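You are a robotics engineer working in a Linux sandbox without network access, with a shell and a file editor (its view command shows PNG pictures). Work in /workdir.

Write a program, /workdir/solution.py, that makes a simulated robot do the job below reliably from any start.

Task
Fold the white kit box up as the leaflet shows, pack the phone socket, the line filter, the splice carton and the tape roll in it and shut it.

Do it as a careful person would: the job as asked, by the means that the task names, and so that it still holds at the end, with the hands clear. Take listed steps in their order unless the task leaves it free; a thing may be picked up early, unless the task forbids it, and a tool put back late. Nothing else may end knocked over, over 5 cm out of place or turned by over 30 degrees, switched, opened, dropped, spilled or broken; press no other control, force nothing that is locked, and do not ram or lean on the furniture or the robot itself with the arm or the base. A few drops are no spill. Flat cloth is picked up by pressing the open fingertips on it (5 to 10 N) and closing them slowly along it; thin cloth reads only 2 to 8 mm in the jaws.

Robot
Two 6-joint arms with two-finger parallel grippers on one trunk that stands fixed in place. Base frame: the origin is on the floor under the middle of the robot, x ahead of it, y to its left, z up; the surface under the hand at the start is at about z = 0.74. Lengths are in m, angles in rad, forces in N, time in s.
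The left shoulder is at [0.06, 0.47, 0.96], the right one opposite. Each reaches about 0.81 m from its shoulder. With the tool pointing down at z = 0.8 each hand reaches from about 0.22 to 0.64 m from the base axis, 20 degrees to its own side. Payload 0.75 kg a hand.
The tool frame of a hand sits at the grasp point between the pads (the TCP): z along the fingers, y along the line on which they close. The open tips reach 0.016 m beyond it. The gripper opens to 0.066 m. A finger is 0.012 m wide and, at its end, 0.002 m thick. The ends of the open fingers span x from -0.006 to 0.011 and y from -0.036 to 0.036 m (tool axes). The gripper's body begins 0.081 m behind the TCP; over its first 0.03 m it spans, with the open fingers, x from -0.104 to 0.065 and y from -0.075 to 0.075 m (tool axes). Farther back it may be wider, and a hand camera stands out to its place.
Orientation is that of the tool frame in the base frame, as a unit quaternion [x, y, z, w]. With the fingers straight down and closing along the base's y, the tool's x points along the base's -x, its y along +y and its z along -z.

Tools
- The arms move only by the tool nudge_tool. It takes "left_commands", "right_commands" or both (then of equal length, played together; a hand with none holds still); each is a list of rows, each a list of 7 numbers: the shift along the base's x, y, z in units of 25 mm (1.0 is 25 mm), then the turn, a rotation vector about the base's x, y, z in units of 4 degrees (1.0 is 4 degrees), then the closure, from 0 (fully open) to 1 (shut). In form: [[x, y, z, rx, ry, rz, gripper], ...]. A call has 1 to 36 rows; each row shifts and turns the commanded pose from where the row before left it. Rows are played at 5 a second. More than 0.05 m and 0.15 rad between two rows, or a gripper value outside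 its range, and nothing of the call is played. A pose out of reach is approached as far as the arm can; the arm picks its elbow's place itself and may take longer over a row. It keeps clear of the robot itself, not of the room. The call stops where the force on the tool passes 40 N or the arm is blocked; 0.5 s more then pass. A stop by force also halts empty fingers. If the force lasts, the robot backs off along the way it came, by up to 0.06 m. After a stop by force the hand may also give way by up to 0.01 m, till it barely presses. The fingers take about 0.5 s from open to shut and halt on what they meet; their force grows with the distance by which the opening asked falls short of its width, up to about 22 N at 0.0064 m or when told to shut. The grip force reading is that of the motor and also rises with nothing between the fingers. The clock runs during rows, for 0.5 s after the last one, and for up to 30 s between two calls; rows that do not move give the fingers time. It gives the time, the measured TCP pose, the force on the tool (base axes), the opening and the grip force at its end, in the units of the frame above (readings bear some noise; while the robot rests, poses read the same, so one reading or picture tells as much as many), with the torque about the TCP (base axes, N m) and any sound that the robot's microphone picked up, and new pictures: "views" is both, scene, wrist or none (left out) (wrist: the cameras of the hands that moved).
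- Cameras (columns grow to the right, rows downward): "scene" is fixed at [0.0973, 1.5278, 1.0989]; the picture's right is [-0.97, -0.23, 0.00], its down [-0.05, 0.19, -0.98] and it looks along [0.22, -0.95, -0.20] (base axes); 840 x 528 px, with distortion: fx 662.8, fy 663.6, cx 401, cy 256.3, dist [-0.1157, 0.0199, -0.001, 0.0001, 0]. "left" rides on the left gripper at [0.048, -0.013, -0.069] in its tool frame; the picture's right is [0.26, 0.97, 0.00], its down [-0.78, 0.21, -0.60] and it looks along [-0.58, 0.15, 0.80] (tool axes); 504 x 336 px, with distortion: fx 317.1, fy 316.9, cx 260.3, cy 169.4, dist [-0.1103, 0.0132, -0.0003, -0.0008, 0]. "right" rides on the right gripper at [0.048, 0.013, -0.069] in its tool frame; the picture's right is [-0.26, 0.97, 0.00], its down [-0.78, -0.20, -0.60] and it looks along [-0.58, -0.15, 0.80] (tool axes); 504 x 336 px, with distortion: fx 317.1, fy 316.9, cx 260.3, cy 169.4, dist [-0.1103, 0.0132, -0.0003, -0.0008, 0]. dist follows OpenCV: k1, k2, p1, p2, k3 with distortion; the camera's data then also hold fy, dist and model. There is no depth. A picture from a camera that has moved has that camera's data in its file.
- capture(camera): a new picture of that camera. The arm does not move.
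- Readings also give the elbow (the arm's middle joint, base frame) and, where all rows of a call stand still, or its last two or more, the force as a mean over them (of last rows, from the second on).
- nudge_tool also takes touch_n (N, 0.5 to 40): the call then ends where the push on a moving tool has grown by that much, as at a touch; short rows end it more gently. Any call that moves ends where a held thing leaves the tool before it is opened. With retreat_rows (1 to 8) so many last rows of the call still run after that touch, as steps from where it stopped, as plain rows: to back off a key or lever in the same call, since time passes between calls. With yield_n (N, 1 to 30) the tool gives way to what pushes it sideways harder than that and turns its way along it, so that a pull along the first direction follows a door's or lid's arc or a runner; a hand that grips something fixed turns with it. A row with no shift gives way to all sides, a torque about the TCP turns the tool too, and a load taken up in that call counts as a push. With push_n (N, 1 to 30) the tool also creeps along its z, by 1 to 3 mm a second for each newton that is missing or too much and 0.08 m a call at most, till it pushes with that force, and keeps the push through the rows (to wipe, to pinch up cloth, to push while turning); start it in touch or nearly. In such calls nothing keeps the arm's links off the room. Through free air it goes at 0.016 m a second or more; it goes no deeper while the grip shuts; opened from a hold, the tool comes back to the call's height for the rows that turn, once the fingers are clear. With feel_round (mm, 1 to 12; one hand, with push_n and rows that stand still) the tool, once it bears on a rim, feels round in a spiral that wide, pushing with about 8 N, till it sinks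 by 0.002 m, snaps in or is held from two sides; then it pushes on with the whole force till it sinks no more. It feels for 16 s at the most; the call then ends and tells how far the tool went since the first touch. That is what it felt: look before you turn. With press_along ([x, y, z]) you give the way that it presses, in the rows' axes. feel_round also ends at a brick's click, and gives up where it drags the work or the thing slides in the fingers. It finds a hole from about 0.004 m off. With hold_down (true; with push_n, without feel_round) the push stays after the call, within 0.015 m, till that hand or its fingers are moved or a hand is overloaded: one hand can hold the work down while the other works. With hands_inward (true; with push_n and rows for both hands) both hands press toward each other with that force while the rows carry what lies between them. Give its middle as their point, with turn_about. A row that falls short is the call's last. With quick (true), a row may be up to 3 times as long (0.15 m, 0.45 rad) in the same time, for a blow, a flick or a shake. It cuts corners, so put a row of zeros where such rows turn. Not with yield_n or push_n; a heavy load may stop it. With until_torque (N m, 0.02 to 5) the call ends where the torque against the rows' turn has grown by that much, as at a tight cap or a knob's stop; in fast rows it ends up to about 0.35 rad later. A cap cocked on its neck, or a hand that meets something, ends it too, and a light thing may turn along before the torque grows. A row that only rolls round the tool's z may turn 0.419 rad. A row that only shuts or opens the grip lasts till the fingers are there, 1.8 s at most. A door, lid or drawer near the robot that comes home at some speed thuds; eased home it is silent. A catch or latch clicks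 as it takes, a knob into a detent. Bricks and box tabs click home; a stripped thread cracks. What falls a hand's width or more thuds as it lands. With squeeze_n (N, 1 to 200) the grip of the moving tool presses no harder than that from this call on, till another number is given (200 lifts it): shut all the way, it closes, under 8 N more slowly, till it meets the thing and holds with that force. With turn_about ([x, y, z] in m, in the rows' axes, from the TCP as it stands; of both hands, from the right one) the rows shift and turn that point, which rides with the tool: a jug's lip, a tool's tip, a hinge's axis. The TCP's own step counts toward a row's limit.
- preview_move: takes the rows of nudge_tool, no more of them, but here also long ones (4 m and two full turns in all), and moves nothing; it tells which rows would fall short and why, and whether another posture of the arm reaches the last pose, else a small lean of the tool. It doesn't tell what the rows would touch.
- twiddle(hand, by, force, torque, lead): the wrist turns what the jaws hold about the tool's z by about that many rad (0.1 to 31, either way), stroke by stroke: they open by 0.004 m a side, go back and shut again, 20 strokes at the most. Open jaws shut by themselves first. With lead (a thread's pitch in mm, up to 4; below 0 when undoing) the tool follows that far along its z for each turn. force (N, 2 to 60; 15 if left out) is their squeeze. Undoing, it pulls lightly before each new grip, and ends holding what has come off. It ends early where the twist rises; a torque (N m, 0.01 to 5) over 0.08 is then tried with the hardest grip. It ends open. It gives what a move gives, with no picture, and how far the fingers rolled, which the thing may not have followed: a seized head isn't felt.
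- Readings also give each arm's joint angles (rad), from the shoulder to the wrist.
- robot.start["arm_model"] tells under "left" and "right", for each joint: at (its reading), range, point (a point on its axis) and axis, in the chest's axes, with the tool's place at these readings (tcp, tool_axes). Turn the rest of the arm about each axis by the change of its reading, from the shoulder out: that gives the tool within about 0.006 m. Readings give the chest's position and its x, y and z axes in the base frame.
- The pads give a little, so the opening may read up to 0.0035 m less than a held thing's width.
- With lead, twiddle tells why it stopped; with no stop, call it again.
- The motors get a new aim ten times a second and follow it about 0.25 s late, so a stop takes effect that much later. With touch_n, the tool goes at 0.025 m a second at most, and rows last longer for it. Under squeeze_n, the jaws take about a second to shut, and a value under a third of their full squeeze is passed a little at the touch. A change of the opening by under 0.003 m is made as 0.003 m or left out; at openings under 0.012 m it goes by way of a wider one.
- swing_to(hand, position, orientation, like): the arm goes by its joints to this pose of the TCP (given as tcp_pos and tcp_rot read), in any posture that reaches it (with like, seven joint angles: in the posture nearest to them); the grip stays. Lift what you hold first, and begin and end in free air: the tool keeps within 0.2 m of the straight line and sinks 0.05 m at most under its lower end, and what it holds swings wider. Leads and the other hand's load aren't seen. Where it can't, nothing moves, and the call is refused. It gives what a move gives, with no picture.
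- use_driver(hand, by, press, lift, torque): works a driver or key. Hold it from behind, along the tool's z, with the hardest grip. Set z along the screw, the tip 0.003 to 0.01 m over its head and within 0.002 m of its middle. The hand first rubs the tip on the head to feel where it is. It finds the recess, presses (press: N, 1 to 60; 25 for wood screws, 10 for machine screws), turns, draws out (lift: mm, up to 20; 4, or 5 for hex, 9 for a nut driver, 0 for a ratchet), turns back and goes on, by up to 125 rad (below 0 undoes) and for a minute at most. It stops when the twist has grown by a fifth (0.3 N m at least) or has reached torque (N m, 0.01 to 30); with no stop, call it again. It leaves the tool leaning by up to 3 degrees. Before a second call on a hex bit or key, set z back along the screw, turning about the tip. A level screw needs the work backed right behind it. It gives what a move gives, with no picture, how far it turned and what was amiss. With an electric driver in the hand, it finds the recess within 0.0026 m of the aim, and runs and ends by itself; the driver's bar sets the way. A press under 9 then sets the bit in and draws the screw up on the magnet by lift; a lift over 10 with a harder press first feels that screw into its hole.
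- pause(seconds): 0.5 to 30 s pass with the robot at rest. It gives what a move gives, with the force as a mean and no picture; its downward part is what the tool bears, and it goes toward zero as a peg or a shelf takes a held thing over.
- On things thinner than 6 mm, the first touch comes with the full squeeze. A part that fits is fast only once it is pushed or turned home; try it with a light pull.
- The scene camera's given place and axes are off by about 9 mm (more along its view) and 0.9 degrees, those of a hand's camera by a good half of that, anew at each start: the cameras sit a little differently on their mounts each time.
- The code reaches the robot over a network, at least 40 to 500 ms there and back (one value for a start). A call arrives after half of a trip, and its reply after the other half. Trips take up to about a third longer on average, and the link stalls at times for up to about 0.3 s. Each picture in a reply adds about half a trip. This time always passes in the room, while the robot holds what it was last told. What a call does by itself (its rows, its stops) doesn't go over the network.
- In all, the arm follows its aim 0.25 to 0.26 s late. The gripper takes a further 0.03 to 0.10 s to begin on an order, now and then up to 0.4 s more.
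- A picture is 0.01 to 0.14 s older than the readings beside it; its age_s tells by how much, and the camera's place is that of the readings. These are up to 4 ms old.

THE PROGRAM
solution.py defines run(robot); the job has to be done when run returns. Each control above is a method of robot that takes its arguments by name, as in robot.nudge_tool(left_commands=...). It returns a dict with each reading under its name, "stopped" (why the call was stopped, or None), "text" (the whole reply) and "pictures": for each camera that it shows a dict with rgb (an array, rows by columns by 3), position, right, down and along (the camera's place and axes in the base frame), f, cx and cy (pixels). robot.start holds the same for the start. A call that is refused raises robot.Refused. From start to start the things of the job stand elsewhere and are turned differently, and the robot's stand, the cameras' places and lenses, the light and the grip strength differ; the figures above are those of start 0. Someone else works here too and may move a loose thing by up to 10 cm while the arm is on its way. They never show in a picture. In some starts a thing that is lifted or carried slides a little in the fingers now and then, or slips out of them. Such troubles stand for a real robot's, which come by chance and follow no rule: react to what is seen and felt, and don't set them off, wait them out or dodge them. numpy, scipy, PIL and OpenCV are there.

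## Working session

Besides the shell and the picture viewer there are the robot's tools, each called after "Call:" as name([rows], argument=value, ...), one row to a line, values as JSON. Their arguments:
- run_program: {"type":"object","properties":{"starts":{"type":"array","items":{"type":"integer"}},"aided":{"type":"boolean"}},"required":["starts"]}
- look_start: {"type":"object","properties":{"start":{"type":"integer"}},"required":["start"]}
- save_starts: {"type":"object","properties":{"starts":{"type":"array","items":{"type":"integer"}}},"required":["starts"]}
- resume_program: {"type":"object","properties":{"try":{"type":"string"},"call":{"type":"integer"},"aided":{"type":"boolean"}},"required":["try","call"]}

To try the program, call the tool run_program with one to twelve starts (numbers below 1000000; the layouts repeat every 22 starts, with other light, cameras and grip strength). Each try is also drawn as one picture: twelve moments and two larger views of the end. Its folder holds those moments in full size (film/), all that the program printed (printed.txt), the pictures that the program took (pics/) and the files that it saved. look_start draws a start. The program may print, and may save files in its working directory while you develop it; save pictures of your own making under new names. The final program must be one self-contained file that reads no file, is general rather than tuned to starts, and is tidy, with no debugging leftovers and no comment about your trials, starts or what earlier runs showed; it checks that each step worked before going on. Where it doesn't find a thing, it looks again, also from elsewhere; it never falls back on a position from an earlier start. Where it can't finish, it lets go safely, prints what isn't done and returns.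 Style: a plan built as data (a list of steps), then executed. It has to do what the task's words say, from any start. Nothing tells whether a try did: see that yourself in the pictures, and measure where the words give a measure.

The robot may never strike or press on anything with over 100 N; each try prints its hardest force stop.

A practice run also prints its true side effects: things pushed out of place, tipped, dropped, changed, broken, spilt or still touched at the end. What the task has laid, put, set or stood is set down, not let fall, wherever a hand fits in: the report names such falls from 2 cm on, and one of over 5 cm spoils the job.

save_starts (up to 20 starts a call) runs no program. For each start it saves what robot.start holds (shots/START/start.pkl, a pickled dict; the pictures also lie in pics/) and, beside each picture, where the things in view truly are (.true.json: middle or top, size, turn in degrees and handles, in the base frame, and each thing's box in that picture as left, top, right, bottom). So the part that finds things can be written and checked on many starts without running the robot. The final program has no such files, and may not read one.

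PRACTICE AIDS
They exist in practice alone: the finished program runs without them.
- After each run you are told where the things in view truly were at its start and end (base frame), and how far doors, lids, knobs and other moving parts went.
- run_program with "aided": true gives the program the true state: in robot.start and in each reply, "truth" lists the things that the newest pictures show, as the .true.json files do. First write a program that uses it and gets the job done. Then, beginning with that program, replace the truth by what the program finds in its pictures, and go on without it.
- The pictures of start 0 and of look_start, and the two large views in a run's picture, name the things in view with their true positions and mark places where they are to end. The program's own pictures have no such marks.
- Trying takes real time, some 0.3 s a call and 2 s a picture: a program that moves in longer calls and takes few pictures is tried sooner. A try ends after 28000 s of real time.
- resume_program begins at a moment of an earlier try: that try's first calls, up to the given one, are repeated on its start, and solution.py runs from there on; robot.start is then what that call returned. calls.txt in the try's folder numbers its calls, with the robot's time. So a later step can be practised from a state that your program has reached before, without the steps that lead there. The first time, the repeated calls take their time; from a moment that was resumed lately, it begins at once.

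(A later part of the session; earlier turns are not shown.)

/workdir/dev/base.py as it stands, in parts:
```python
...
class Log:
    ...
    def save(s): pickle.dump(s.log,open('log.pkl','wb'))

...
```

```bash
cd /workdir && cat src/a_motion.py
```

```text
"""Fold the white kit box, pack the four things in it and shut it.

Lengths are in mm and forces in N. Fold angles are in degrees, joint angles in rad.
"""
import re
from collections import namedtuple
from contextlib import contextmanager, suppress
from functools import partial
from itertools import islice, product

import cv2
import numpy as np
from scipy.optimize import least_squares
from scipy.spatial.transform import Rotation


class Trouble(Exception):
    """A step cannot go on as planned."""


# ---------------------------------------------------------------- geometry

EX, EY, EZ = np.eye(3)
inv, norm = np.linalg.inv, np.linalg.norm


def sind(a):
    return np.sin(np.radians(a))


def cosd(a):
    return np.cos(np.radians(a))


def unit(v):
    return np.asarray(v, float) / norm(v)


def expr(v):
    return cv2.Rodrigues(np.array(v, float))[0]


def logr(R):
    return Rotation.from_matrix(R).as_rotvec()


def turn(axis, degrees):
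    return expr(np.asarray(axis) * np.radians(degrees))


def pose(p=(0, 0, 0), R=np.eye(3)):
    T = np.eye(4)
    T[:3, :3], T[:3, 3] = R, p
    return T


def twist(x):
    """The pose given by a shift and a rotation vector."""
    return pose(x[:3], expr(x[3:]))


def carry(T, points):
    return np.asarray(points, float) @ T[:3, :3].T + T[:3, 3]


def heading(T):
    return np.degrees(np.arctan2(T[1, 0], T[0, 0]))


def tool_axes(fingers, closing):
    z = unit(fingers)
    y = unit(closing - z * (closing @ z))
    return np.array([np.cross(y, z), y, z]).T


# ---------------------------------------------------------------- the arms

SIDE = {"left": 1, "right": -1}
UPPER_ARM, FOREARM, HAND = np.array([59.55, 0, 300]), 300, 200
SHOULDER = np.array([60, 470, 960])
LIMITS = np.array([[-3.05, 3.05], [-1.815, 1.22], [.3, 3.1], [-3.05, 3.05], [-1.83, 2.19], [-3.05, 3.05]])
SAG = np.array([0, 2.9, 2.9, 8, 8, 0]) * 1e-6                # rad per N mm of the links' weight
FRICTION = np.array([4, 4.5, 6, 3, 3, 5]) * 1e-3             # rad by which a moving joint trails
GEAR_FRICTION = np.array([0, 1.15, .9, 0, 0, 0]) * 1e-6      # and more of that per N mm of load
COMPLIANCE = np.array([10.5, 3.8, 4.4, 13, 27, 50]) * 1e-6      # rad per N mm of load
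TIP = np.array([3.2, 0, 15.3])                        # between the fingertips, tool axes
TIP_THICKNESS, TIP_WIDTH, OPEN = 2.16, 9.7, 66
RECESS = .1                                           # slope at which a finger's inner face recedes from its tip
FULL_SQUEEZE = 200
DOWN = np.diag([-1., 1, -1])

# A waypoint: tool pose, opening, force on the work, number of rows. None keeps what was.
Via = namedtuple("Via", "pose width force rows", defaults=(None,) * 4)


def placed(tips, R):
    """The tool pose with these axes that has the fingertips at this point."""
    return pose(np.asarray(tips, float) - R @ TIP, R)


def leaning(closing, roll=0, pitch=0):
    """Axes of a tool that points down and closes along this direction, rolled about x and then pitched about y."""
    closing = unit(closing)
    return tool_axes(closing * sind(roll) - EZ * cosd(roll), closing * cosd(roll) + EZ * sind(roll)) @ turn(EY, pitch)


def flipped(R):
    """The same grasp with the fingers changed over."""
    return R * [-1, -1, 1]


def clear_of_body(T):
    """Whether a hand at the height of the bench keeps off the robot's own body."""
    return carry(T, [TIP, -EZ * 130])[:, 0].min() - OPEN / 2 * abs(T[0, 1]) > 234


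def about_y(a):
    c, s = np.cos(a), np.sin(a)
    return np.array([[c, 0, s], [0, 1, 0], [-s, 0, c]])


def about_z(a):
    c, s = np.cos(a), np.sin(a)
    return np.array([[c, -s, 0], [s, c, 0], [0, 0, 1]])


class Arm:
    """One arm's kinematics, their calibration, and the offsets that make the soft joints track."""

    def __init__(self, name, reading):
        self.name, self.side = name, SIDE[name]
        self.shoulder = SHOULDER * [1, self.side, 1]
        self.offsets, self.base, self.tool = np.zeros(6), np.eye(4), np.eye(4)
        self.read(reading)
        self.resync()
        self.width = self.opening

    def links(self, q):
        s = self.side
        R0 = about_z(-s * q[0])
        R1 = R0 @ about_y(q[1])
        R2 = R1 @ about_y(q[2])
        R3 = R2 @ about_z(-s * q[3])
        R4 = R3 @ about_y(q[4])
        R5 = R4 @ about_z(-s * q[5])
        elbow = self.shoulder + R1 @ UPPER_ARM
        wrist = elbow + R2[:, 2] * FOREARM
        points = np.array([self.shoulder, self.shoulder, elbow, wrist, wrist, wrist])
        axes = np.array([-s * EZ, R0[:, 1], R1[:, 1], -s * R2[:, 2], R3[:, 1], -s * R4[:, 2]])
        return pose(wrist + R5[:, 2] * HAND, R5), points, axes

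    def forward(self, q):
        return self.links(q)[0]

    def inverse(self, T, near=None):
        s, upper = self.side, norm(UPPER_ARM)
        w = T[:3, 3] - T[:3, 2] * HAND - self.shoulder
        c = (w @ w - upper ** 2 - FOREARM ** 2) / (2 * upper * FOREARM)
        if abs(c) > 1:
            return None
        bend, crank = np.arccos(c), np.arctan2(UPPER_ARM[0], UPPER_ARM[2])
        q0 = -s * np.arctan2(w[1], w[0])
        q1 = np.arctan2(norm(w[:2]), w[2]) - np.arctan2(FOREARM * np.sin(bend), upper + FOREARM * c) - crank
        q2 = bend + crank
        M = (about_z(-s * q0) @ about_y(q1 + q2)).T @ T[:3, :3]
        a, b, g = np.arctan2(M[1, 2], M[0, 2]), np.arccos(np.clip(M[2, 2], -1, 1)), np.arctan2(M[2, 1], -M[2, 0])
        plain = np.array([q0, q1, q2, -s * a, b, -s * g])
        if near is None:
            return plain
        both = [plain, np.array([q0, q1, q2, -s * (a + np.pi), -b, -s * (g + np.pi)])]
        for q in both:
            q[[3, 5]] += 2 * np.pi * np.round((near - q)[[3, 5]] / (2 * np.pi))
        return min(both, key=lambda q: np.abs(q - near).sum())

    def weight(self, q):
        T, points, axes = self.links(q)
        masses = [(.9, points[1:3].mean(0), 2), (.7, points[2:4].mean(0), 3), (.9, points[3] + T[:3, :3] @ [10, 0, 90], 6)]
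        torque = np.zeros(6)
        for kg, at, joints in masses:
            torque[:joints] += (np.cross(axes, at - points) @ (-9.81 * kg * EZ))[:joints]
        return torque

    def miss(self):
        """How far the fingertips are from where they are meant to be."""
        return carry(self.true_pose(), TIP) - carry(self.true_pose(self.aim), TIP)

    def read(self, reading):
        value = lambda key: np.array(reading[f"{self.name}_{key}"], float)
        self.reported = pose(value("tcp_pos") * 1000, Rotation.from_quat(value("tcp_rot")).as_matrix())
        coarse = np.delete(value("joint angles"), 2)
        fine = self.inverse(self.reported, coarse)
        self.q = fine if fine is not None and np.abs(fine - coarse).max() < .01 else coarse
        self.opening, self.squeeze, self.felt = float(value("opening")) * 1000, float(value("gripper_force")), value("force")

    def resync(self):
        """After a stop the robot holds the arm where it is; the commanded pose is then only roughly known."""
        self.command, self.aim, self.adrift = self.forward(self.q - SAG * self.weight(self.q)), self.q.copy(), True
        self.drift, self.bias, self.force = np.zeros(6), np.zeros(6), np.zeros(3)

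    def true_pose(self, q=None):
        return self.base @ self.forward((self.q if q is None else q) + self.offsets) @ self.tool

    def joints_for(self, T, near=None):
        q = self.inverse(inv(self.base) @ T @ inv(self.tool), None if near is None else near + self.offsets)
        return None if q is None else q - self.offsets

    def solve(self, T, near=None):
        q = self.joints_for(T, near)
        if q is None or (q < LIMITS[:, 0] + .03).any() or (q > LIMITS[:, 1] - .03).any():
            raise Trouble(f"the {self.name} hand does not reach {np.round(T[:3, 3])}")
        return q

    def room(self, poses):
        """The smallest margin to a joint's limit or a straight wrist along these poses."""
        q, margin = None, 9
        for T in poses:
            q = self.joints_for(T, q)
            if q is None:
                return -9
            margin = min(margin, (q - LIMITS[:, 0]).min(), (LIMITS[:, 1] - q).min(), abs(q[4]) - .1)
        return margin

    def easiest(self, ways, poses_of):
        """Of several ways to make a stroke, the one that leaves most room. Earlier ones are preferred."""
        def merit(numbered):
            poses = poses_of(numbered[1])
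            room = self.room(poses)
            spin = abs(self.joints_for(poses[0])[5]) if room > 0 else 0
            return min(room, .28) - .004 * numbered[0] - .01 * spin
        return max(enumerate(ways), key=merit)[1]

    def row(self, q, width, force, next_q):
        """One row of nudge_tool, led by the sag, the friction and the wanted force."""
        T, points, axes = self.links(q)
        torque = np.cross(axes, carry(T, TIP) - points) @ force
        step, pressing = q - self.aim, np.sign(torque) * (np.abs(torque) > 1000)
        self.drift = np.clip(self.drift + step / np.where(pressing, .003, .001), -1, 1)
        yielding = (step * pressing < -1e-4) & ((next_q - q) * pressing < 1e-4)
        self.drift = np.where((pressing != 0) & ~yielding, pressing, self.drift)
        before, weight = self.command, self.weight(q)
        friction = (FRICTION + GEAR_FRICTION * np.abs(weight - torque)) * self.drift
        self.command = self.forward(np.clip(q - SAG * weight + friction + self.bias + COMPLIANCE * torque, *LIMITS.T))
        self.aim, self.width, self.force = q, width, force
        shift = (self.command - before)[:3, 3] / 25
        spin = np.degrees(logr(self.command[:3, :3] @ before[:3, :3].T)) / 4
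        return [*map(float, shift), *map(float, spin), float(np.clip(1 - width / OPEN, 0, 1))]

    def path(self, vias, step=20, spin=.1):
        """Rows (joints, opening, force) that take the fingertips along straight lines."""
        q, width, force, rows = self.aim, self.width, self.force, []
        for via in vias:
            via = via if isinstance(via, Via) else Via(via)
            A = self.true_pose(q)
            B = A if via.pose is None else via.pose
            width1 = width if via.width is None else via.width
            force1 = force if via.force is None else np.asarray(via.force, float)
            a, b, v = carry(A, TIP), carry(B, TIP), logr(B[:3, :3] @ A[:3, :3].T)
            n = via.rows or int(max(1, np.ceil(norm(b - a) / step), np.ceil(norm(v) / spin)))
            t = 0
            while t < 1 - 1e-6:
                dt = min(1 / n, 1 - t)
                while True:
                    R = expr(v * (t + dt)) @ A[:3, :3]
                    q1 = self.solve(pose(a + (b - a) * (t + dt) - R @ TIP, R), q)
                    if np.abs(q1 - q).max() < .18 or dt < .02 / n:
                        break
                    dt *= .7
                t, q = t + dt, q1
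                rows.append((q, width + (width1 - width) * t, force + (force1 - force) * t))
            width, force = width1, force1
        return rows

    def joint_path(self, q, width, rise):
        """Rows that go to these joint angles through free air. rise tells how far a pose on the way has to be raised."""
        n = int(np.abs((q - self.aim) * [1, 1, 1, .7, .7, .6]).max() / .06) + 1
        straight = np.linspace(self.aim, q, n + 1)
        rises = [rise(self.true_pose(u)) for u in straight]
        ahead, qs = [self.lifted(u, max(rises[max(k - 1, 0):k + 2])) for k, u in enumerate(straight)] + [q], [self.aim]
        while ahead:
            A, B = self.forward(qs[-1]), self.forward(ahead[0])
            if norm(logr(A[:3, :3] @ B[:3, :3].T)) > .115 or norm((A - B)[:3, 3]) > 32:
                ahead.insert(0, (qs[-1] + ahead[0]) / 2)
            elif np.abs(ahead[0] - qs[-1]).max() > 1e-4:
                qs.append(ahead.pop(0))
            else:
                del ahead[0]
        return [(u, w, np.zeros(3)) for u, w in zip(qs[1:] or [q], np.linspace(self.width, width, max(len(qs), 2))[1:])]

    def lifted(self, q, height):
        """The joint angles that raise the tool by this height, or as much of it as the arm can."""
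        for part in np.arange(height, 1, -15):
            up = self.joints_for(pose(EZ * part) @ self.true_pose(q), q)
            if up is not None and np.abs(up - q).max() < .6 and (np.clip(up, *(LIMITS + [.03, -.03]).T) == up).all():
                return up
        return q


class Rig:
    """Plays paths on the robot and keeps the arms' readings."""

    def __init__(self, robot, obstacles):
        self.robot, self.reply, self.clicks, self.obstacles = robot, robot.start, 0, obstacles
        self.arms = {name: Arm(name, robot.start) for name in SIDE}
        self.left, self.right = self.arms["left"], self.arms["right"]

    def call(self, control, **arguments):
        try:
            self.note(getattr(self.robot, control)(**arguments))
        except self.robot.Refused as refusal:
            for arm in self.arms.values():
                arm.resync()
            raise Trouble(f"a move was refused: {refusal}") from refusal

    def note(self, reply):
        self.reply, self.clicks = reply, self.clicks + "".join(re.findall("heard:.*", reply["text"])).count("click")
        for arm in self.arms.values():
            arm.read(reply)

    def play(self, paths, may_stop=False, **options):
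        """Play rows for one arm or both. Returns whether they ran to their end."""
        n = max(map(len, paths.values())) + 2 * ("views" in options)
        paths = {arm: rows + rows[-1:] * (n + 1 - len(rows)) for arm, rows in paths.items()}
        i = 0
        while i < n:
            chunk = range(i, min(i + 36, n))
            rows = {f"{arm.name}_commands": [arm.row(*p[k], p[k + 1][0]) for k in chunk] for arm, p in paths.items()}
            extra = {key: value for key, value in options.items() if key != "views" or chunk.stop == n}
            if any(norm(r[:3]) > 1.95 or norm(r[3:6]) > 2.1 for hand in rows.values() for r in hand):
                extra["quick"] = True
            self.call("nudge_tool", **rows, **extra)
            i, text = chunk.stop, self.reply["text"]
            if self.reply["stopped"] or "out of reach" in text:
                for arm in self.arms.values():
                    if arm not in paths and arm.force.any():
                        paths[arm] = [(arm.aim, arm.width, arm.force)] * (n + 1)
                    arm.resync()
                slipped = re.search(r"stopped in row (\d+).*held thing left", text)
                if may_stop:
                    return False
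                if not slipped:
                    raise Trouble(f"a move was stopped: {self.reply['stopped'] or 'out of reach'}")
                i = min(chunk.start + int(slipped[1]), n - 1)
        return True

    def move(self, arm, *vias, step=20, spin=.1, **options):
        return self.play({arm: arm.path(vias, step, spin)}, **options)

    def travel(self, arm, T, width=None, **options):
        """Go to a pose by the joints, no lower than its two ends and over all that is in the way."""
        if arm.adrift:
            self.swing(arm, arm.true_pose(), arm.q)
        floor = min(carry(T, TIP)[2], carry(arm.true_pose(arm.aim), TIP)[2])
        arm.bias, clearance = np.zeros(6), self.obstacles()
        rise = lambda U: max(floor - carry(U, TIP)[2], 12 - clearance(U))
        return self.play({arm: arm.joint_path(arm.solve(T), arm.width if width is None else width, rise)}, **options)

    def swing(self, arm, T, near=None):
        """Go to a pose in the robot's own way; afterwards the commanded pose is known exactly."""
        q = arm.solve(T, near)
        C = arm.forward(q)
        self.call("swing_to", hand=arm.name, position=list(C[:3, 3] / 1000), like=list(np.insert(q, 2, 0)),
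                  orientation=list(Rotation.from_matrix(C[:3, :3]).as_quat()))
        arm.resync()
        arm.command, arm.adrift = C, False

    def settle(self, arm, within=1.0, tries=2):
        """Take out what is left of the fingertips' error at the end of a move."""
        for _ in range(tries):
            if norm(arm.miss()) < within:
                return
            error = arm.aim - arm.q
            large = np.abs(error) > .0012
            arm.bias += np.where(large & (np.sign(error) * arm.drift > .9), .9 * error, 0)
            arm.drift = np.where(large, np.sign(error), arm.drift)
            self.play({arm: [(arm.aim, arm.width, arm.force)] * 2})
```

```bash
cd /workdir && cat src/c_setup.py && sed -n 1,215p src/b_vision.py
```

```text
# ---------------------------------------------------------------- keeping track

# Where to look for the things, in this order (base frame).
LOOKOUTS = [(420, -90), (560, -130), (420, -240), (560, 30), (320, 20), (600, -270), (660, -100), (600, 220), (300, 220), (420, 300),
            (600, 450), (420, 660), (400, 780)]
CLEARLY = .55    # the score from which a thing counts as seen
INSIDE = 82      # how far from the floor's middle a thing may reach, clear of the wings and the flap


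def cells(points):
    """The indices of the grid's cells under these points."""
    index = np.round((np.asarray(points)[..., :2] - GRID[0, 0, :2]) / 3).astype(int)
    return tuple(np.clip(index, 0, np.array(GRID.shape[:2]) - 1).T)


def heights_of(points):
    """How high these points stand over the bench in and beside each cell of the grid."""
    heights = np.zeros(GRID.shape[:2], np.float32)
    np.maximum.at(heights, cells(points), points[:, 2] - BENCH)
    return cv2.dilate(heights, square(3))


def distance_from(mask):
    return 3 * cv2.distanceTransform(np.uint8(~mask), cv2.DIST_L2, 5)


def hand_points(width):
    """Points on the fingers and just ahead of the camera and the gripper's body, in tool axes."""
    fingers = [(x, s * (width / 2 + y), TIP[2] - d) for s in (1, -1) for d in range(0, 72, 4)
               for x in (-1.6 - .37 * d, TIP[0], 8.1 + .2 * d) for y in (RECESS * d, TIP_THICKNESS + .44 * d)]
    camera = [(x, y, -60) for x in (35, 50, 65) for y in range(-30, 31, 10)]
    return np.array(fingers + camera + [(x, y, -75) for x in range(-104, 66, 13) for y in range(-75, 76, 15)], float)


def headroom(heights, points):
    return (points[:, 2] - BENCH - heights[cells(points)]).min()


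class Job:
    """The robot, its cameras, and what is known of the box, the things and the bench."""

    def __init__(self, robot):
        self.rig = Rig(robot, self.obstacles)
        self.left, self.right = self.rig.left, self.rig.right
        self.cameras = {arm: Camera(self.rig, arm) for arm in (self.left, self.right)}
        self.box, self.stirred, self.unsure = None, False, {}
        self.items, self.lost, self.bench_end = {}, {}, np.inf
        self.bare, self.searched = np.zeros((2, *GRID.shape[:2]), bool)
        self.attempt, self.troubles = 0, 0

    def other(self, arm):
        return self.right if arm is self.left else self.left

    def calibrated(self):
        return [arm for arm, camera in self.cameras.items() if camera.hidden is not None]

    def heights(self, without=None):
        return heights_of(np.concatenate([self.box.points()] + [item.points() for name, item in self.items.items() if name != without]))

    def obstacles(self):
        """A function that tells how far a hand at some pose keeps over the box and the things."""
        heights, hand = cv2.dilate(self.heights(), square(11)) if self.box else np.zeros(GRID.shape[:2]), hand_points(OPEN)
        return lambda T: headroom(heights, carry(T, hand))

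    def park(self, arm):
        T = placed([300, 400 * arm.side, 1000], DOWN)
        if arm.adrift or norm((arm.true_pose(arm.aim) - T)[:3, 3]) > 40:
            self.rig.travel(arm, T, squeeze_n=FULL_SQUEEZE)

    def withdraw(self):
        """Ease off, let go, and take both hands up and away."""
        self.stirred = True
        for arm in (self.right, self.left):
            T = arm.true_pose()
            if arm.adrift:
                arm.width = arm.opening
            if carry(T, TIP)[2] < BENCH + 170:
                back = T @ pose(-EZ * 70)
                for via in (Via(T, min(arm.opening + 12 * (arm.squeeze > 3), OPEN), EZ * 0, 3), back, pose(EZ * 60) @ back):
                    with suppress(Trouble):
                        self.rig.move(arm, via, may_stop=True, squeeze_n=FULL_SQUEEZE)
        for arm in (self.right, self.left):
            with suppress(Trouble):
                self.park(arm)

    def touch(self, *panels, between=(-4, 104)):
        """Note that the box and these panels are about to move."""
        self.stirred = True
        self.unsure.update(dict.fromkeys(panels, between))

    def assume(self, angles):
        self.box = self.box.but(angles=angles)

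    def picture_from(self, arm, T):
        self.park(self.other(arm))
        self.rig.travel(arm, T, OPEN, views="wrist", squeeze_n=FULL_SQUEEZE)
        picture = self.cameras[arm].take()
        self.bare |= bare_bench(picture)
        return picture

    def view(self, arm, point, extent, distance, cost, tried=()):
        """A picture of the surroundings of a point, from the pose that costs least with the way to it."""
        camera, floor = self.cameras[arm], max(self.box.points()[:, 2].max(), BENCH + 60) + 60
        options = []
        for further in (0, 80, 160):
            options = options or camera.viewpoints(pose(point), (extent, extent), np.add([-40, 40], distance + further), floor, 50)
        if not options:
            raise Trouble(f"the {arm.name} camera has no view of {np.round(point)}")
        way = lambda q, start: np.abs((q - start) * [1, 1, 1, .7, .7, .6]).max()
        q = min(options, key=lambda q: cost(camera.pose_at(q)) + .25 * way(q, arm.aim) + sum(way(q, other) < .45 for other in tried))
        return self.picture_from(arm, arm.true_pose(q))

    def view_box(self, boxes, pictures, distance):
        """One more picture of the box, the one that adds most to these, whichever of the boxes is true."""
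        freedoms, last = [Freedom(box, self.unsure) for box in boxes], self.cameras[self.left].last
        known = [sum(free.promise(picture) for picture in pictures) for free in freedoms]
        cost = lambda T: np.mean([free.doubts(had + free.promise(last, T)).sum() for free, had in zip(freedoms, known)])
        placements = boxes[0].placements()
        middles = [carry(placements[name], FACES[name].mean(0)) for name in self.unsure if distance < 400]
        point = np.mean(middles * 2 + [carry(boxes[0].frame, EY * 30)], 0)
        return self.view(self.left, point, 70, distance, cost, [picture.q for picture in pictures])

    def look(self):
        """Find the box and the panels that were touched since the last look, from as many sides as it takes."""
        pictures, boxes, distance = [], [self.box], 290
        for round_ in range(7 * self.stirred):
            pictures = pictures[-2:] + [self.view_box(boxes, pictures[-2:], distance)]
            standing = {name: (angle - 9, angle + 9) for name, angle in self.box.angles.items() if angle > 30 and name not in ROLLED}
            fit = locate_box(pictures, self.box, {**standing, **self.unsure} if round_ > 2 else self.unsure)
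            surprising = any(abs(fit.box.angles[name] - self.box.angles[name]) > 25 for name in self.unsure)
            if fit.share > .86 - .04 * round_ and fit.doubt < 1.1 + .4 * round_ and (round_ or not surprising):
                self.box, self.unsure, self.stirred = fit.box, {}, False
                return
            distance = 290 if fit.share > .6 else 420
            if fit.share > .6:
                self.box = Box(fit.box.x, fit.box.y, fit.box.yaw, self.box.angles)
            boxes = [self.box] + [fit.box] * int(fit.share > .6)
        if self.stirred:
            raise Trouble("the box is not to be made out")

    def angle(self, *panels):
        """How far these panels are folded in all, after a new look if one is due."""
        self.look()
        return sum(self.box.angles[name] for name in panels)

    def note_item(self, picture, name):
        item, score = find_item(picture, name, self.items.get(name))
        if score > CLEARLY:
            self.items[name], self.bench_end = item, min(self.bench_end, item.y)
            self.lost.pop(name, None)
            self.bare |= distance_from(heights_of(item.points()) > 0) < 10
        return score > CLEARLY

    def survey(self, x, y):
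        """Look down at this part of the bench with the nearer camera and note the things there."""
        point = np.array([x, y, BENCH])
        arm = min(self.calibrated(), key=lambda arm: norm(arm.shoulder - point))
        picture = self.view(arm, point, 20, 330, lambda T: 3 * T[2, 2])
        for name in [name for name in SIZES if name not in self.items]:
            self.note_item(picture, name)
        pixels = picture.project(GRID + EZ * BENCH)
        self.searched |= distance_from(~picture.shows(pixels) | (sample(picture.fingers, pixels) > 0)) > 30

    def lose(self, name, point):
        """Note that a thing is no longer known to be anywhere, but may be near this point."""
        self.items.pop(name, None)
        self.lost[name] = point[:2]

    def packed(self, name):
        return name in self.items and (np.abs(carry(inv(self.box.frame), self.items[name].points())[:, :2]) < INSIDE + 4).all()

    def find(self, name):
        """The thing where it was last seen or put; if that isn't known, look for it all over the bench."""
        near = [self.lost[name] + offset for offset in ([0, 0], [50, -50], [-40, 50])] if name in self.lost else []
        for x, y in near + LOOKOUTS + [(self.box.x, self.box.y)]:
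            if name not in self.items:
                with suppress(Trouble):
                    self.survey(x, y)
        if name not in self.items:
            raise Trouble(f"the {name} is not to be seen")
        return self.items[name]


def find_blank(job):
    """Look down from high up, and from other places if need be, till the blank's outline fits."""
    camera = job.cameras[job.left]
    for x, y, distance in [(420, 230, 470), (420, 120, 430), (420, 350, 430), (470, 230, 400)]:
        T = camera.aim([x, y, CARD_TOP], distance, turn(EY, 12) @ turn(EZ, -15) @ DOWN)
        job.rig.travel(job.left, T, OPEN, views="wrist")
        picture = camera.take()
        guesses = [search_box([picture], Box(x, y - 60, yaw), 204, 20, 12) for yaw in (-40, 0, 40, 80)]
        box = max(guesses, key=lambda guess: guess[1])[0]
        if camera.add_view(picture, box, 24):
            return camera.adjust(box, True)
    raise Trouble("the blank is not to be seen")


def calibrate(job, hand, views):
    """Calibrate an arm and its camera on the blank. The left one finds the blank and so sets the frame for both."""
    rig, arm = job.rig, job.rig.arms[hand]
    camera, sets_frame = job.cameras[arm], arm is job.left
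    camera.forget()
    if not sets_frame:
        job.look()
    job.park(job.other(arm))
    box = find_blank(job) if sets_frame else job.box
    for q in camera.plan_views(box, views):
        rig.travel(arm, arm.true_pose(q), OPEN, views="wrist")
        if camera.add_view(camera.take(), box, 60 if len(camera.views) < 4 else 18):
            box = camera.adjust(box, sets_frame)
    if len(camera.views) < views * .6:
        raise Trouble(f"the {hand} camera saw the blank too seldom")
    camera.find_fingers()
    box = camera.adjust(box, sets_frame)
    job.box = box = camera.align(box, placed([290, 200, CARD_TOP], leaning(EX))) if sets_frame else box
    for picture, _, _ in camera.views:
        picture.pose = camera.pose_at(picture.q)
        job.bare |= bare_bench(picture)
    job.bare |= heights_of(box.points()) > 0
    job.touch()
    job.look()
    return norm((job.box.frame - box.frame)[:3, 3]) < 5


# ---------------------------------------------------------------- the box

# Box axes: origin in the middle of the floor's inner face, x to the right side, y to the lid.
CARD, CARD_TOP = 1.6, 741.6
Panel = namedtuple("Panel", "parent hinge outward outline")


def both_halves(half):
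    half = np.array(half, float)
    return np.r_[half, half[::-1] * [-1, 1]]


def box_panels():
    panels = {
        "floor": Panel(None, None, None, both_halves([(91, -94.5), (91, 94.6)])),
        "front wall": Panel("floor", -94.5, -EY, both_halves([(91, -146.6), (91, -94.5)])),
        "wall top": Panel("front wall", -146.6, -EY, both_halves([(88.5, -151.4), (91, -146.6)])),
        "inner wall": Panel("wall top", -151.4, -EY, both_halves(
            [(32.7, -202.1), (35, -204.1), (66.5, -204.1), (68.2, -202.1), (85.5, -202.1), (88.5, -151.4)])),
        "back wall": Panel("floor", 94.6, EY, both_halves([(91, 94.6), (91, 146.7)])),
        "lid": Panel("back wall", 146.7, EY, both_halves([(87.5, 146.7), (87.5, 328.7)])),
        "lid flap": Panel("lid", 328.7, EY, both_halves([(83.5, 328.7), (71.7, 373.4)])),
    }
    for side, s in (("right", 1), ("left", -1)):
        mirrored = lambda points: (np.array(points, float) * [s, 1])[::s]
        panels[f"{side} side"] = Panel("floor", 91 * s, EX * s, mirrored([(91, -92.1), (142.9, -92.1), (142.9, 92.1), (91, 92.1)]))
        panels[f"{side} front ear"] = Panel(f"{side} side", -92.1, -EY, mirrored(
            [(92.8, -92.1), (92.8, -152.5), (131.2, -152.5), (141.4, -132.6), (141.4, -92.1)]))
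        panels[f"{side} back ear"] = Panel(f"{side} side", 92.1, EY, mirrored(
            [(92.8, 92.1), (141.5, 92.1), (141.5, 128.4), (131.5, 148.4), (92.8, 148.4)]))
        panels[f"{side} lid wing"] = Panel("lid", 87.5 * s, EX * s, mirrored(
            [(87.5, 150.6), (100.3, 154.4), (113.2, 166.8), (123.2, 182.2), (132.6, 200.5), (132.6, 306.2), (87.5, 324.2)]))
    return panels


PANELS = box_panels()
ROLLED = {"front wall": 90, "wall top": 87.5, "inner wall": 92, "left front ear": 90, "right front ear": 90}


def rim_samples(outline, spacing=4):
    """Points along a panel's edges, with the direction that leads off the panel."""
    points, outward = [], []
    for a, b in zip(outline, np.roll(outline, -1, 0)):
        length = norm(b - a)
        if length > 7:
            along, n = (b - a) / length, max(1, int((length - 4) / spacing))
            points += [[*(a + along * (2 + (k + .5) * (length - 4) / n)), 0] for k in range(n)]
            outward += [[along[1], -along[0], 0]] * n
    return np.reshape(points, (-1, 3)), np.reshape(outward, (-1, 3))


def is_cut(name, points):
    """Which of a panel's rim points lie on a cut edge rather than on a crease."""
    creases = [panel for other, panel in PANELS.items() if panel.parent and name in (other, panel.parent)]
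    return np.all([np.abs(points @ np.abs(panel.outward) - panel.hinge) > .1 for panel in creases], 0)


def family(name):
    """A panel and all that hang on it."""
    return [name] + [member for child, panel in PANELS.items() if panel.parent == name for member in family(child)]


def half_planes(outline):
    hull = cv2.convexHull(np.float32(outline))[:, 0].astype(float)
    normals = np.array([unit([dy, -dx]) for dx, dy in np.roll(hull, -1, 0) - hull])
    return normals.T, (normals * hull).sum(1)


def face_samples(outline, spacing=3):
    """Points all over a convex outline."""
    (normals, limits), low, high = half_planes(outline), outline.min(0), outline.max(0)
    xs, ys = (np.linspace(a, b, int((b - a) / spacing) + 2) for a, b in zip(low, high))
    points = np.array([(x, y, 0) for x in xs for y in ys])
    return points[(points[:, :2] @ normals - limits < .5).all(1)]


FACES = {name: face_samples(panel.outline) for name, panel in PANELS.items()}
RIMS = {name: rim_samples(panel.outline) for name, panel in PANELS.items()}
RIM_POINTS, RIM_OUTWARD = map(np.concatenate, zip(*RIMS.values()))
RIM_OWNER = np.concatenate([[k] * len(points) for k, (points, _) in enumerate(RIMS.values())]).astype(int)
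RIM_PANEL = np.array(list(PANELS))[RIM_OWNER]
RIM_CUT = np.concatenate([is_cut(name, points) for name, (points, _) in RIMS.items()])
HULLS = {name: half_planes(panel.outline) for name, panel in PANELS.items()}


class Box:
    """Where the box lies and how far each panel is folded."""

    def __init__(self, x, y, yaw, angles=None):
        self.x, self.y, self.yaw = x, y, yaw
        self.angles = dict(angles or dict.fromkeys(PANELS, 0.))

    def but(self, dx=0, dy=0, dyaw=0, angles=()):
        return Box(self.x + dx, self.y + dy, self.yaw + dyaw, {**self.angles, **dict(angles)})

    @property
    def frame(self):
        return pose([self.x, self.y, CARD_TOP], about_z(np.radians(self.yaw)))

    def placements(self):
        """For each panel, the pose that takes points of the flat blank to the base frame."""
        placed = {"floor": self.frame}
        for name, panel in list(PANELS.items())[1:]:
            placed[name] = placed[panel.parent]
            if self.angles[name]:
                pivot = np.abs(panel.outward) * panel.hinge - EZ * CARD / 2
                R = turn(np.cross(panel.outward, EZ), self.angles[name])
                placed[name] = placed[name] @ pose(pivot - R @ pivot, R)
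        return placed

    def points(self):
        return np.concatenate([carry(T, FACES[name]) for name, T in self.placements().items()])

    def toward(self, other, share):
        """The box this share of the way to another place, turning about the middle of the blank."""
        start, end = (carry(box.frame, EY * 85) for box in (self, other))
        yaw = self.yaw + (other.yaw - self.yaw) * share
        return Box(*(start + (end - start) * share - turn(EZ, yaw) @ EY * 85)[:2], yaw, self.angles)

    def rim(self, depths=0):
        """The panels' edges, at these depths under their inner faces: points, directions along them and off the panels."""
        T = np.array(list(self.placements().values()))[RIM_OWNER]
        turned = lambda vectors: (T[:, :3, :3] @ vectors[..., None])[..., 0]
        return (turned(RIM_POINTS - np.multiply.outer(depths, EZ)) + T[:, :3, 3],
                turned(np.cross(EZ, RIM_OUTWARD)), turned(RIM_OUTWARD))

    def faces(self, eye):
        """For each panel, whether the eye sees its outer face, and whether the face seen is bright."""
        T = np.array(list(self.placements().values()))
        outer = ((eye - T[:, :3, 3]) * T[:, :3, 2]).sum(1) < 0
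        return outer, ~outer | (T[:, 2, 2] < -.4)

    def seen_through(self, eye, points):
        """The panel met first on each line of sight through these points (-1 for none), and at what share of their distance."""
        first, nearest = np.full(points.shape[:-1], -1), np.full(points.shape[:-1], np.inf)
        for k, ((normals, limits), T) in enumerate(zip(HULLS.values(), self.placements().values())):
            e, p = (eye - T[:3, 3]) @ T[:3, :3], (points - T[:3, 3]) @ T[:3, :3]
            drop = e[2] - p[..., 2]
            reach = (e[2] + CARD * (e[2] < 0)) / np.where(np.abs(drop) < 1e-6, 1e-6, drop)
            hit = e[:2] + (p[..., :2] - e[:2]) * reach[..., None]
            met = (reach > 0) & (reach < nearest) & (hit @ normals - limits < .2).all(-1)
            first[met], nearest[met] = k, reach[met]
        return first, nearest


# ---------------------------------------------------------------- pictures

def square(size):
    return np.ones((size, size), np.uint8)


def broad(mask, size):
    """The parts of a mask that are at least this many cells wide."""
    return cv2.morphologyEx(np.uint8(mask), cv2.MORPH_OPEN, square(size)) > 0


class Picture:
    """A hand camera's picture, the pose from which it was taken, and how card-like each pixel is."""

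    def __init__(self, shot, arm):
        self.rgb, self.q = np.asarray(shot["rgb"]), arm.q.copy()
        self.focal, self.centre = np.array([shot["f"], shot.get("fy", shot["f"])]), np.array([shot["cx"], shot["cy"]])
        self.dist = np.array(shot.get("dist", np.zeros(5)), float)
        axes = Rotation.from_matrix(np.array([shot["right"], shot["down"], shot["along"]]).T).as_matrix()
        self.pose = pose(np.array(shot["position"]) * 1000, axes)
        self.mount = inv(arm.reported) @ self.pose
        self.smooth = cv2.GaussianBlur(self.rgb.astype(np.float32), (0, 0), .7)
        red, _, blue = cv2.split(cv2.GaussianBlur(self.smooth, (0, 0), .8) + 1)
        self.level = np.percentile(red, 85)
        self.black = np.maximum(red, blue) < .36 * self.level
        self.dark = cv2.dilate(cv2.erode(np.uint8(self.black), square(5)), square(13))
        self.tint, self.blue = blue / red, np.ascontiguousarray(self.smooth[..., 2])
        lines = cv2.dilate(cv2.morphologyEx(self.blue, cv2.MORPH_BLACKHAT, square(7)), square(3))
        self.thin_lines = np.clip(lines / (.14 * self.level), 0, 1)

    def judge(self, card_tint, bench_tint):
        self.card = np.clip((self.tint - bench_tint) / (card_tint - bench_tint) * 2 - .5, 0, 1).astype(np.float32)
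        self.card[self.smooth.max(2) < 60] = 0
        self.paleness, self.bench_tint = np.float32(self.blue - bench_tint * self.smooth[..., 0]), bench_tint

    def project(self, points, T=None):
        T = self.pose if T is None else T
        c = (points - T[:3, 3]) @ T[:3, :3]
        xy = c[..., :2] / np.maximum(c[..., 2:], 1)
        x, y, k = xy[..., 0], xy[..., 1], self.dist
        r2 = np.minimum(x * x + y * y, 2.5)
        radial = 1 + k[0] * r2 + k[1] * r2 * r2
        bent = np.stack([x * radial + 2 * k[2] * x * y + k[3] * (r2 + 2 * x * x),
                         y * radial + k[2] * (r2 + 2 * y * y) + 2 * k[3] * x * y], -1)
        return bent * self.focal + self.centre

    def shows(self, pixels, border=4):
        size = np.array(self.rgb.shape[1::-1])
        return ((pixels > border) & (pixels < size - 1 - border)).all(-1)


def sample(image, pixels):
    if not pixels.size:
        return np.zeros(pixels.shape[:-1])
    flat = np.float32(np.clip(pixels, -1e4, 1e4)).reshape(len(pixels), -1, 2)
    return cv2.remap(image, flat, None, cv2.INTER_LINEAR, borderMode=cv2.BORDER_REPLICATE).reshape(pixels.shape[:-1])


def peaks(values, steps, least):
    """For each row of values, where among these half-pixel steps its peak lies; NaN if it has none this high."""
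    i, each = np.clip(values.argmax(1), 1, len(steps) - 2), np.arange(len(values))
    a, b, c = values[each, i - 1], values[each, i], values[each, i + 1]
    return np.where((b > least) & (b >= a) & (b >= c), steps[i] + .5 * np.clip(.5 * (a - c) / (a - 2 * b + c - 1e-6), -1, 1), np.nan)


def find_edges(image, pixels, normals, reach, contrast):
    """The strongest fall in brightness along each normal: where it is, and whether there is one."""
    steps = np.arange(-reach - 1.5, reach + 1.6, .5)
```

```bash
cd /workdir && sed -n 215,330p src/b_vision.py && python3 -c "
from PIL import Image
ims=[Image.open(f'runs/065_start117/pics/{n}_left.png') for n in (179,180,183)]
W=Image.new('RGB',(504*3,336))
for i,m in enumerate(ims): W.paste(m,(504*i,0))
W.save('v/a.png')"
```

```text
    steps = np.arange(-reach - 1.5, reach + 1.6, .5)
    values = sample(image, pixels[:, None] + normals[:, None] * steps[:, None])
    offsets = peaks(values[:, :-4] - values[:, 4:], steps[2:-2], contrast)
    return pixels + normals * np.nan_to_num(offsets)[:, None], ~np.isnan(offsets)


def image_normals(picture, points, along, outward, T=None):
    pixels = picture.project(points, T)
    d = picture.project(points + along, T) - pixels
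    normals = d[:, ::-1] * [1, -1] / (norm(d, axis=1, keepdims=True) + 1e-9)
    return pixels, normals * np.sign(((picture.project(points + outward, T) - pixels) * normals).sum(1))[:, None]


Edges = namedtuple("Edges", "index depths points pixels normals outline")


def box_edges(picture, box, T=None, cuts=False):
    """The rim points where bright card ends against the bench, and with cuts also those where it ends at a cut edge or gap.

    The outer faces of standing panels take on the bench's colour and do not count as bright.
    """
    eye = (picture.pose if T is None else T)[:3, 3]
    outer, bright = box.faces(eye)
    depths = CARD * (outer & bright)[RIM_OWNER]
    points, along, outward = box.rim(depths)
    sight = (points - eye) / norm(points - eye, axis=1, keepdims=True)
    aside = np.cross(along, sight)
    width = norm(aside, axis=1) + 1e-9
    aside *= (np.sign((aside * outward).sum(1)) * np.where(bright[RIM_OWNER], 1, -1) / width)[:, None]
    panels, shares = box.seen_through(eye, points + np.array([-2.5, 0, 1, 3.2])[:, None, None] * aside)
    outline = (panels[2:] < 0).all(0) & (RIM_CUT | (depths > 0))
    cut = RIM_CUT & ((outward * sight).sum(1) < -.6) & ((shares[1] > .996) | (panels[1] == RIM_OWNER))
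    cut |= (RIM_PANEL == "lid") & (depths > 0) & (panels[0] == RIM_OWNER)
    keep = (panels[0] >= 0) & bright[panels[0]] & (width > .45) & (outline | cut & cuts)
    pixels, normals = image_normals(picture, points[keep], along[keep], aside[keep], T)
    return Edges(np.flatnonzero(keep), depths, points[keep], pixels, normals, outline[keep])


def in_sight(picture, pixels):
    return picture.shows(pixels) & (sample(picture.hidden, pixels) == 0)


def search_box(pictures, box, shift, spin, stride, leave_out=()):
    """Slide and turn the box's outline over the pictures; the best place and its score."""
    grid, angles = np.arange(-shift, shift + 1e-6, stride), np.linspace(-spin, spin, 2 * int(spin * 2.2 / stride) + 1)
    shifts = np.array([(x, y, 0) for x in grid for y in grid])
    middle, scores = carry(box.frame, EY * 80), np.zeros((len(angles), len(shifts)))
    for picture in pictures:
        edges = box_edges(picture, box)
        chosen = np.flatnonzero(~np.isin(RIM_PANEL[edges.index], leave_out))[::3]
        pixel_stride = stride * picture.focal[0] / (picture.pose[2, 3] - CARD_TOP) * .8
        blurred = cv2.GaussianBlur(picture.card, (0, 0), pixel_stride / 2)
        for score, angle in zip(scores, angles if len(chosen) else ()):
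            across = edges.normals[chosen] @ turn(EZ, -angle)[:2, :2].T * pixel_stride
            pixels = picture.project((edges.points[chosen] - middle) @ turn(EZ, angle).T + middle + shifts[:, None])
            score += ((sample(blurred, pixels - across) - sample(blurred, pixels + across)) * in_sight(picture, pixels)).sum(1)
    a, k = np.unravel_index(scores.argmax(), scores.shape)
    origin = turn(EZ, angles[a]) @ (box.frame[:3, 3] - middle) + middle + shifts[k]
    return Box(*origin[:2], box.yaw + angles[a], box.angles), scores.max()


def search_angles(pictures, box, ranges, step, reach=3.5):
    """The box with these panels at the angles that explain the pictures best, and their lead over quite other angles."""
    def evidence(picture, candidate):
        e = box_edges(picture, candidate, cuts=True)
        fall = sample(picture.card, e.pixels - reach * e.normals) - sample(picture.card, e.pixels + reach * e.normals)
        return (np.where(e.outline, fall, sample(picture.thin_lines, e.pixels + e.normals)) - .4) @ in_sight(picture, e.pixels)
    grid = np.array(list(product(*[np.arange(low, high + 1, step) for low, high in ranges.values()])))
    boxes = [box.but(angles=zip(ranges, angles)) for angles in grid]
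    scores = np.array([sum(evidence(picture, candidate) for picture in pictures) for candidate in boxes])
    scores -= .01 * np.abs(grid - [box.angles[name] for name in ranges]).sum(1)
    best = scores.argmax()
    return boxes[best], scores[best] - scores[np.abs(grid - grid[best]).max(1) > 20].max(initial=-np.inf)


def best_angles(pictures, box, loose):
    """Search the loose panels' angles one by one, but a wall's together with that of the panel on it."""
    chains, leads = [("front wall", "wall top"), ("back wall", "lid")], [np.inf]
    for group in chains + [(name,) for name in PANELS if name not in sum(chains, ())]:
        ranges = {name: loose[name] for name in group if name in loose}
        if len(ranges) == 2:
            box, lead = search_angles(pictures, box, ranges, 6, 7)
            box = search_angles(pictures, box, {name: box.angles[name] + np.array([-9, 9]) for name in ranges}, 2)[0]
        elif ranges:
            box, lead = search_angles(pictures, box, ranges, 3)
        leads += [lead] if ranges else []
    return box, min(leads)


def match_box(picture, edges, reach):
    """How far along its normal the picture has each edge point, NaN if nowhere. An outline must part card from bench."""
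    steps = np.arange(-reach - 4, reach + 4.1, .5)
    pixels = edges.pixels[:, None] + edges.normals[:, None] * steps[:, None]
    along = edges.normals[:, None, ::-1] * [2, -2]
    blue, pale, card = (sum(sample(image, pixels + k * along) for k in (-1, 0, 1)) / 3
                        for image in (picture.blue, picture.paleness, picture.card))
    at = lambda values, offset: values[:, 7 + offset:len(steps) - 7 + offset]
    outline = (at(pale, -2) - at(pale, 2)) * 2 * np.clip(2 * (at(card, -4) - at(card, 7)), 0, 1)
    return peaks(np.where(edges.outline[:, None], outline, at(blue, -2) - at(blue, 2)), at(steps[None], 0)[0], .07 * picture.level)


class Freedom:
    """What a fit may vary about a box: its place, the angles of the loose panels, and a little those of the standing ones."""

    def __init__(self, box, loose):
        locked = ROLLED if box.angles["inner wall"] else ()
        self.box, self.names = box, [name for name in PANELS if name in loose or box.angles[name] and name not in locked]
        self.known = np.diag(np.r_[20, 20, 7, [15 if name in loose else 1.5 for name in self.names]] ** -2.)
        self.wanted = np.r_[1, 1, 2.5, [.3 * (np.ptp(loose.get(name, 0)) > 30) for name in self.names]]
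        self.motions = np.array([self.varied(d).rim()[0] - self.varied(-d).rim()[0] for d in np.eye(len(self.known)) / 2])

    def varied(self, x):
        return self.box.but(*x[:3], {name: self.box.angles[name] + d for name, d in zip(self.names, x[3:])})

    def slopes(self, picture, edges, T=None):
        return ((picture.project(edges.points + self.motions[:, edges.index], T) - edges.pixels) * edges.normals).sum(-1).T
```

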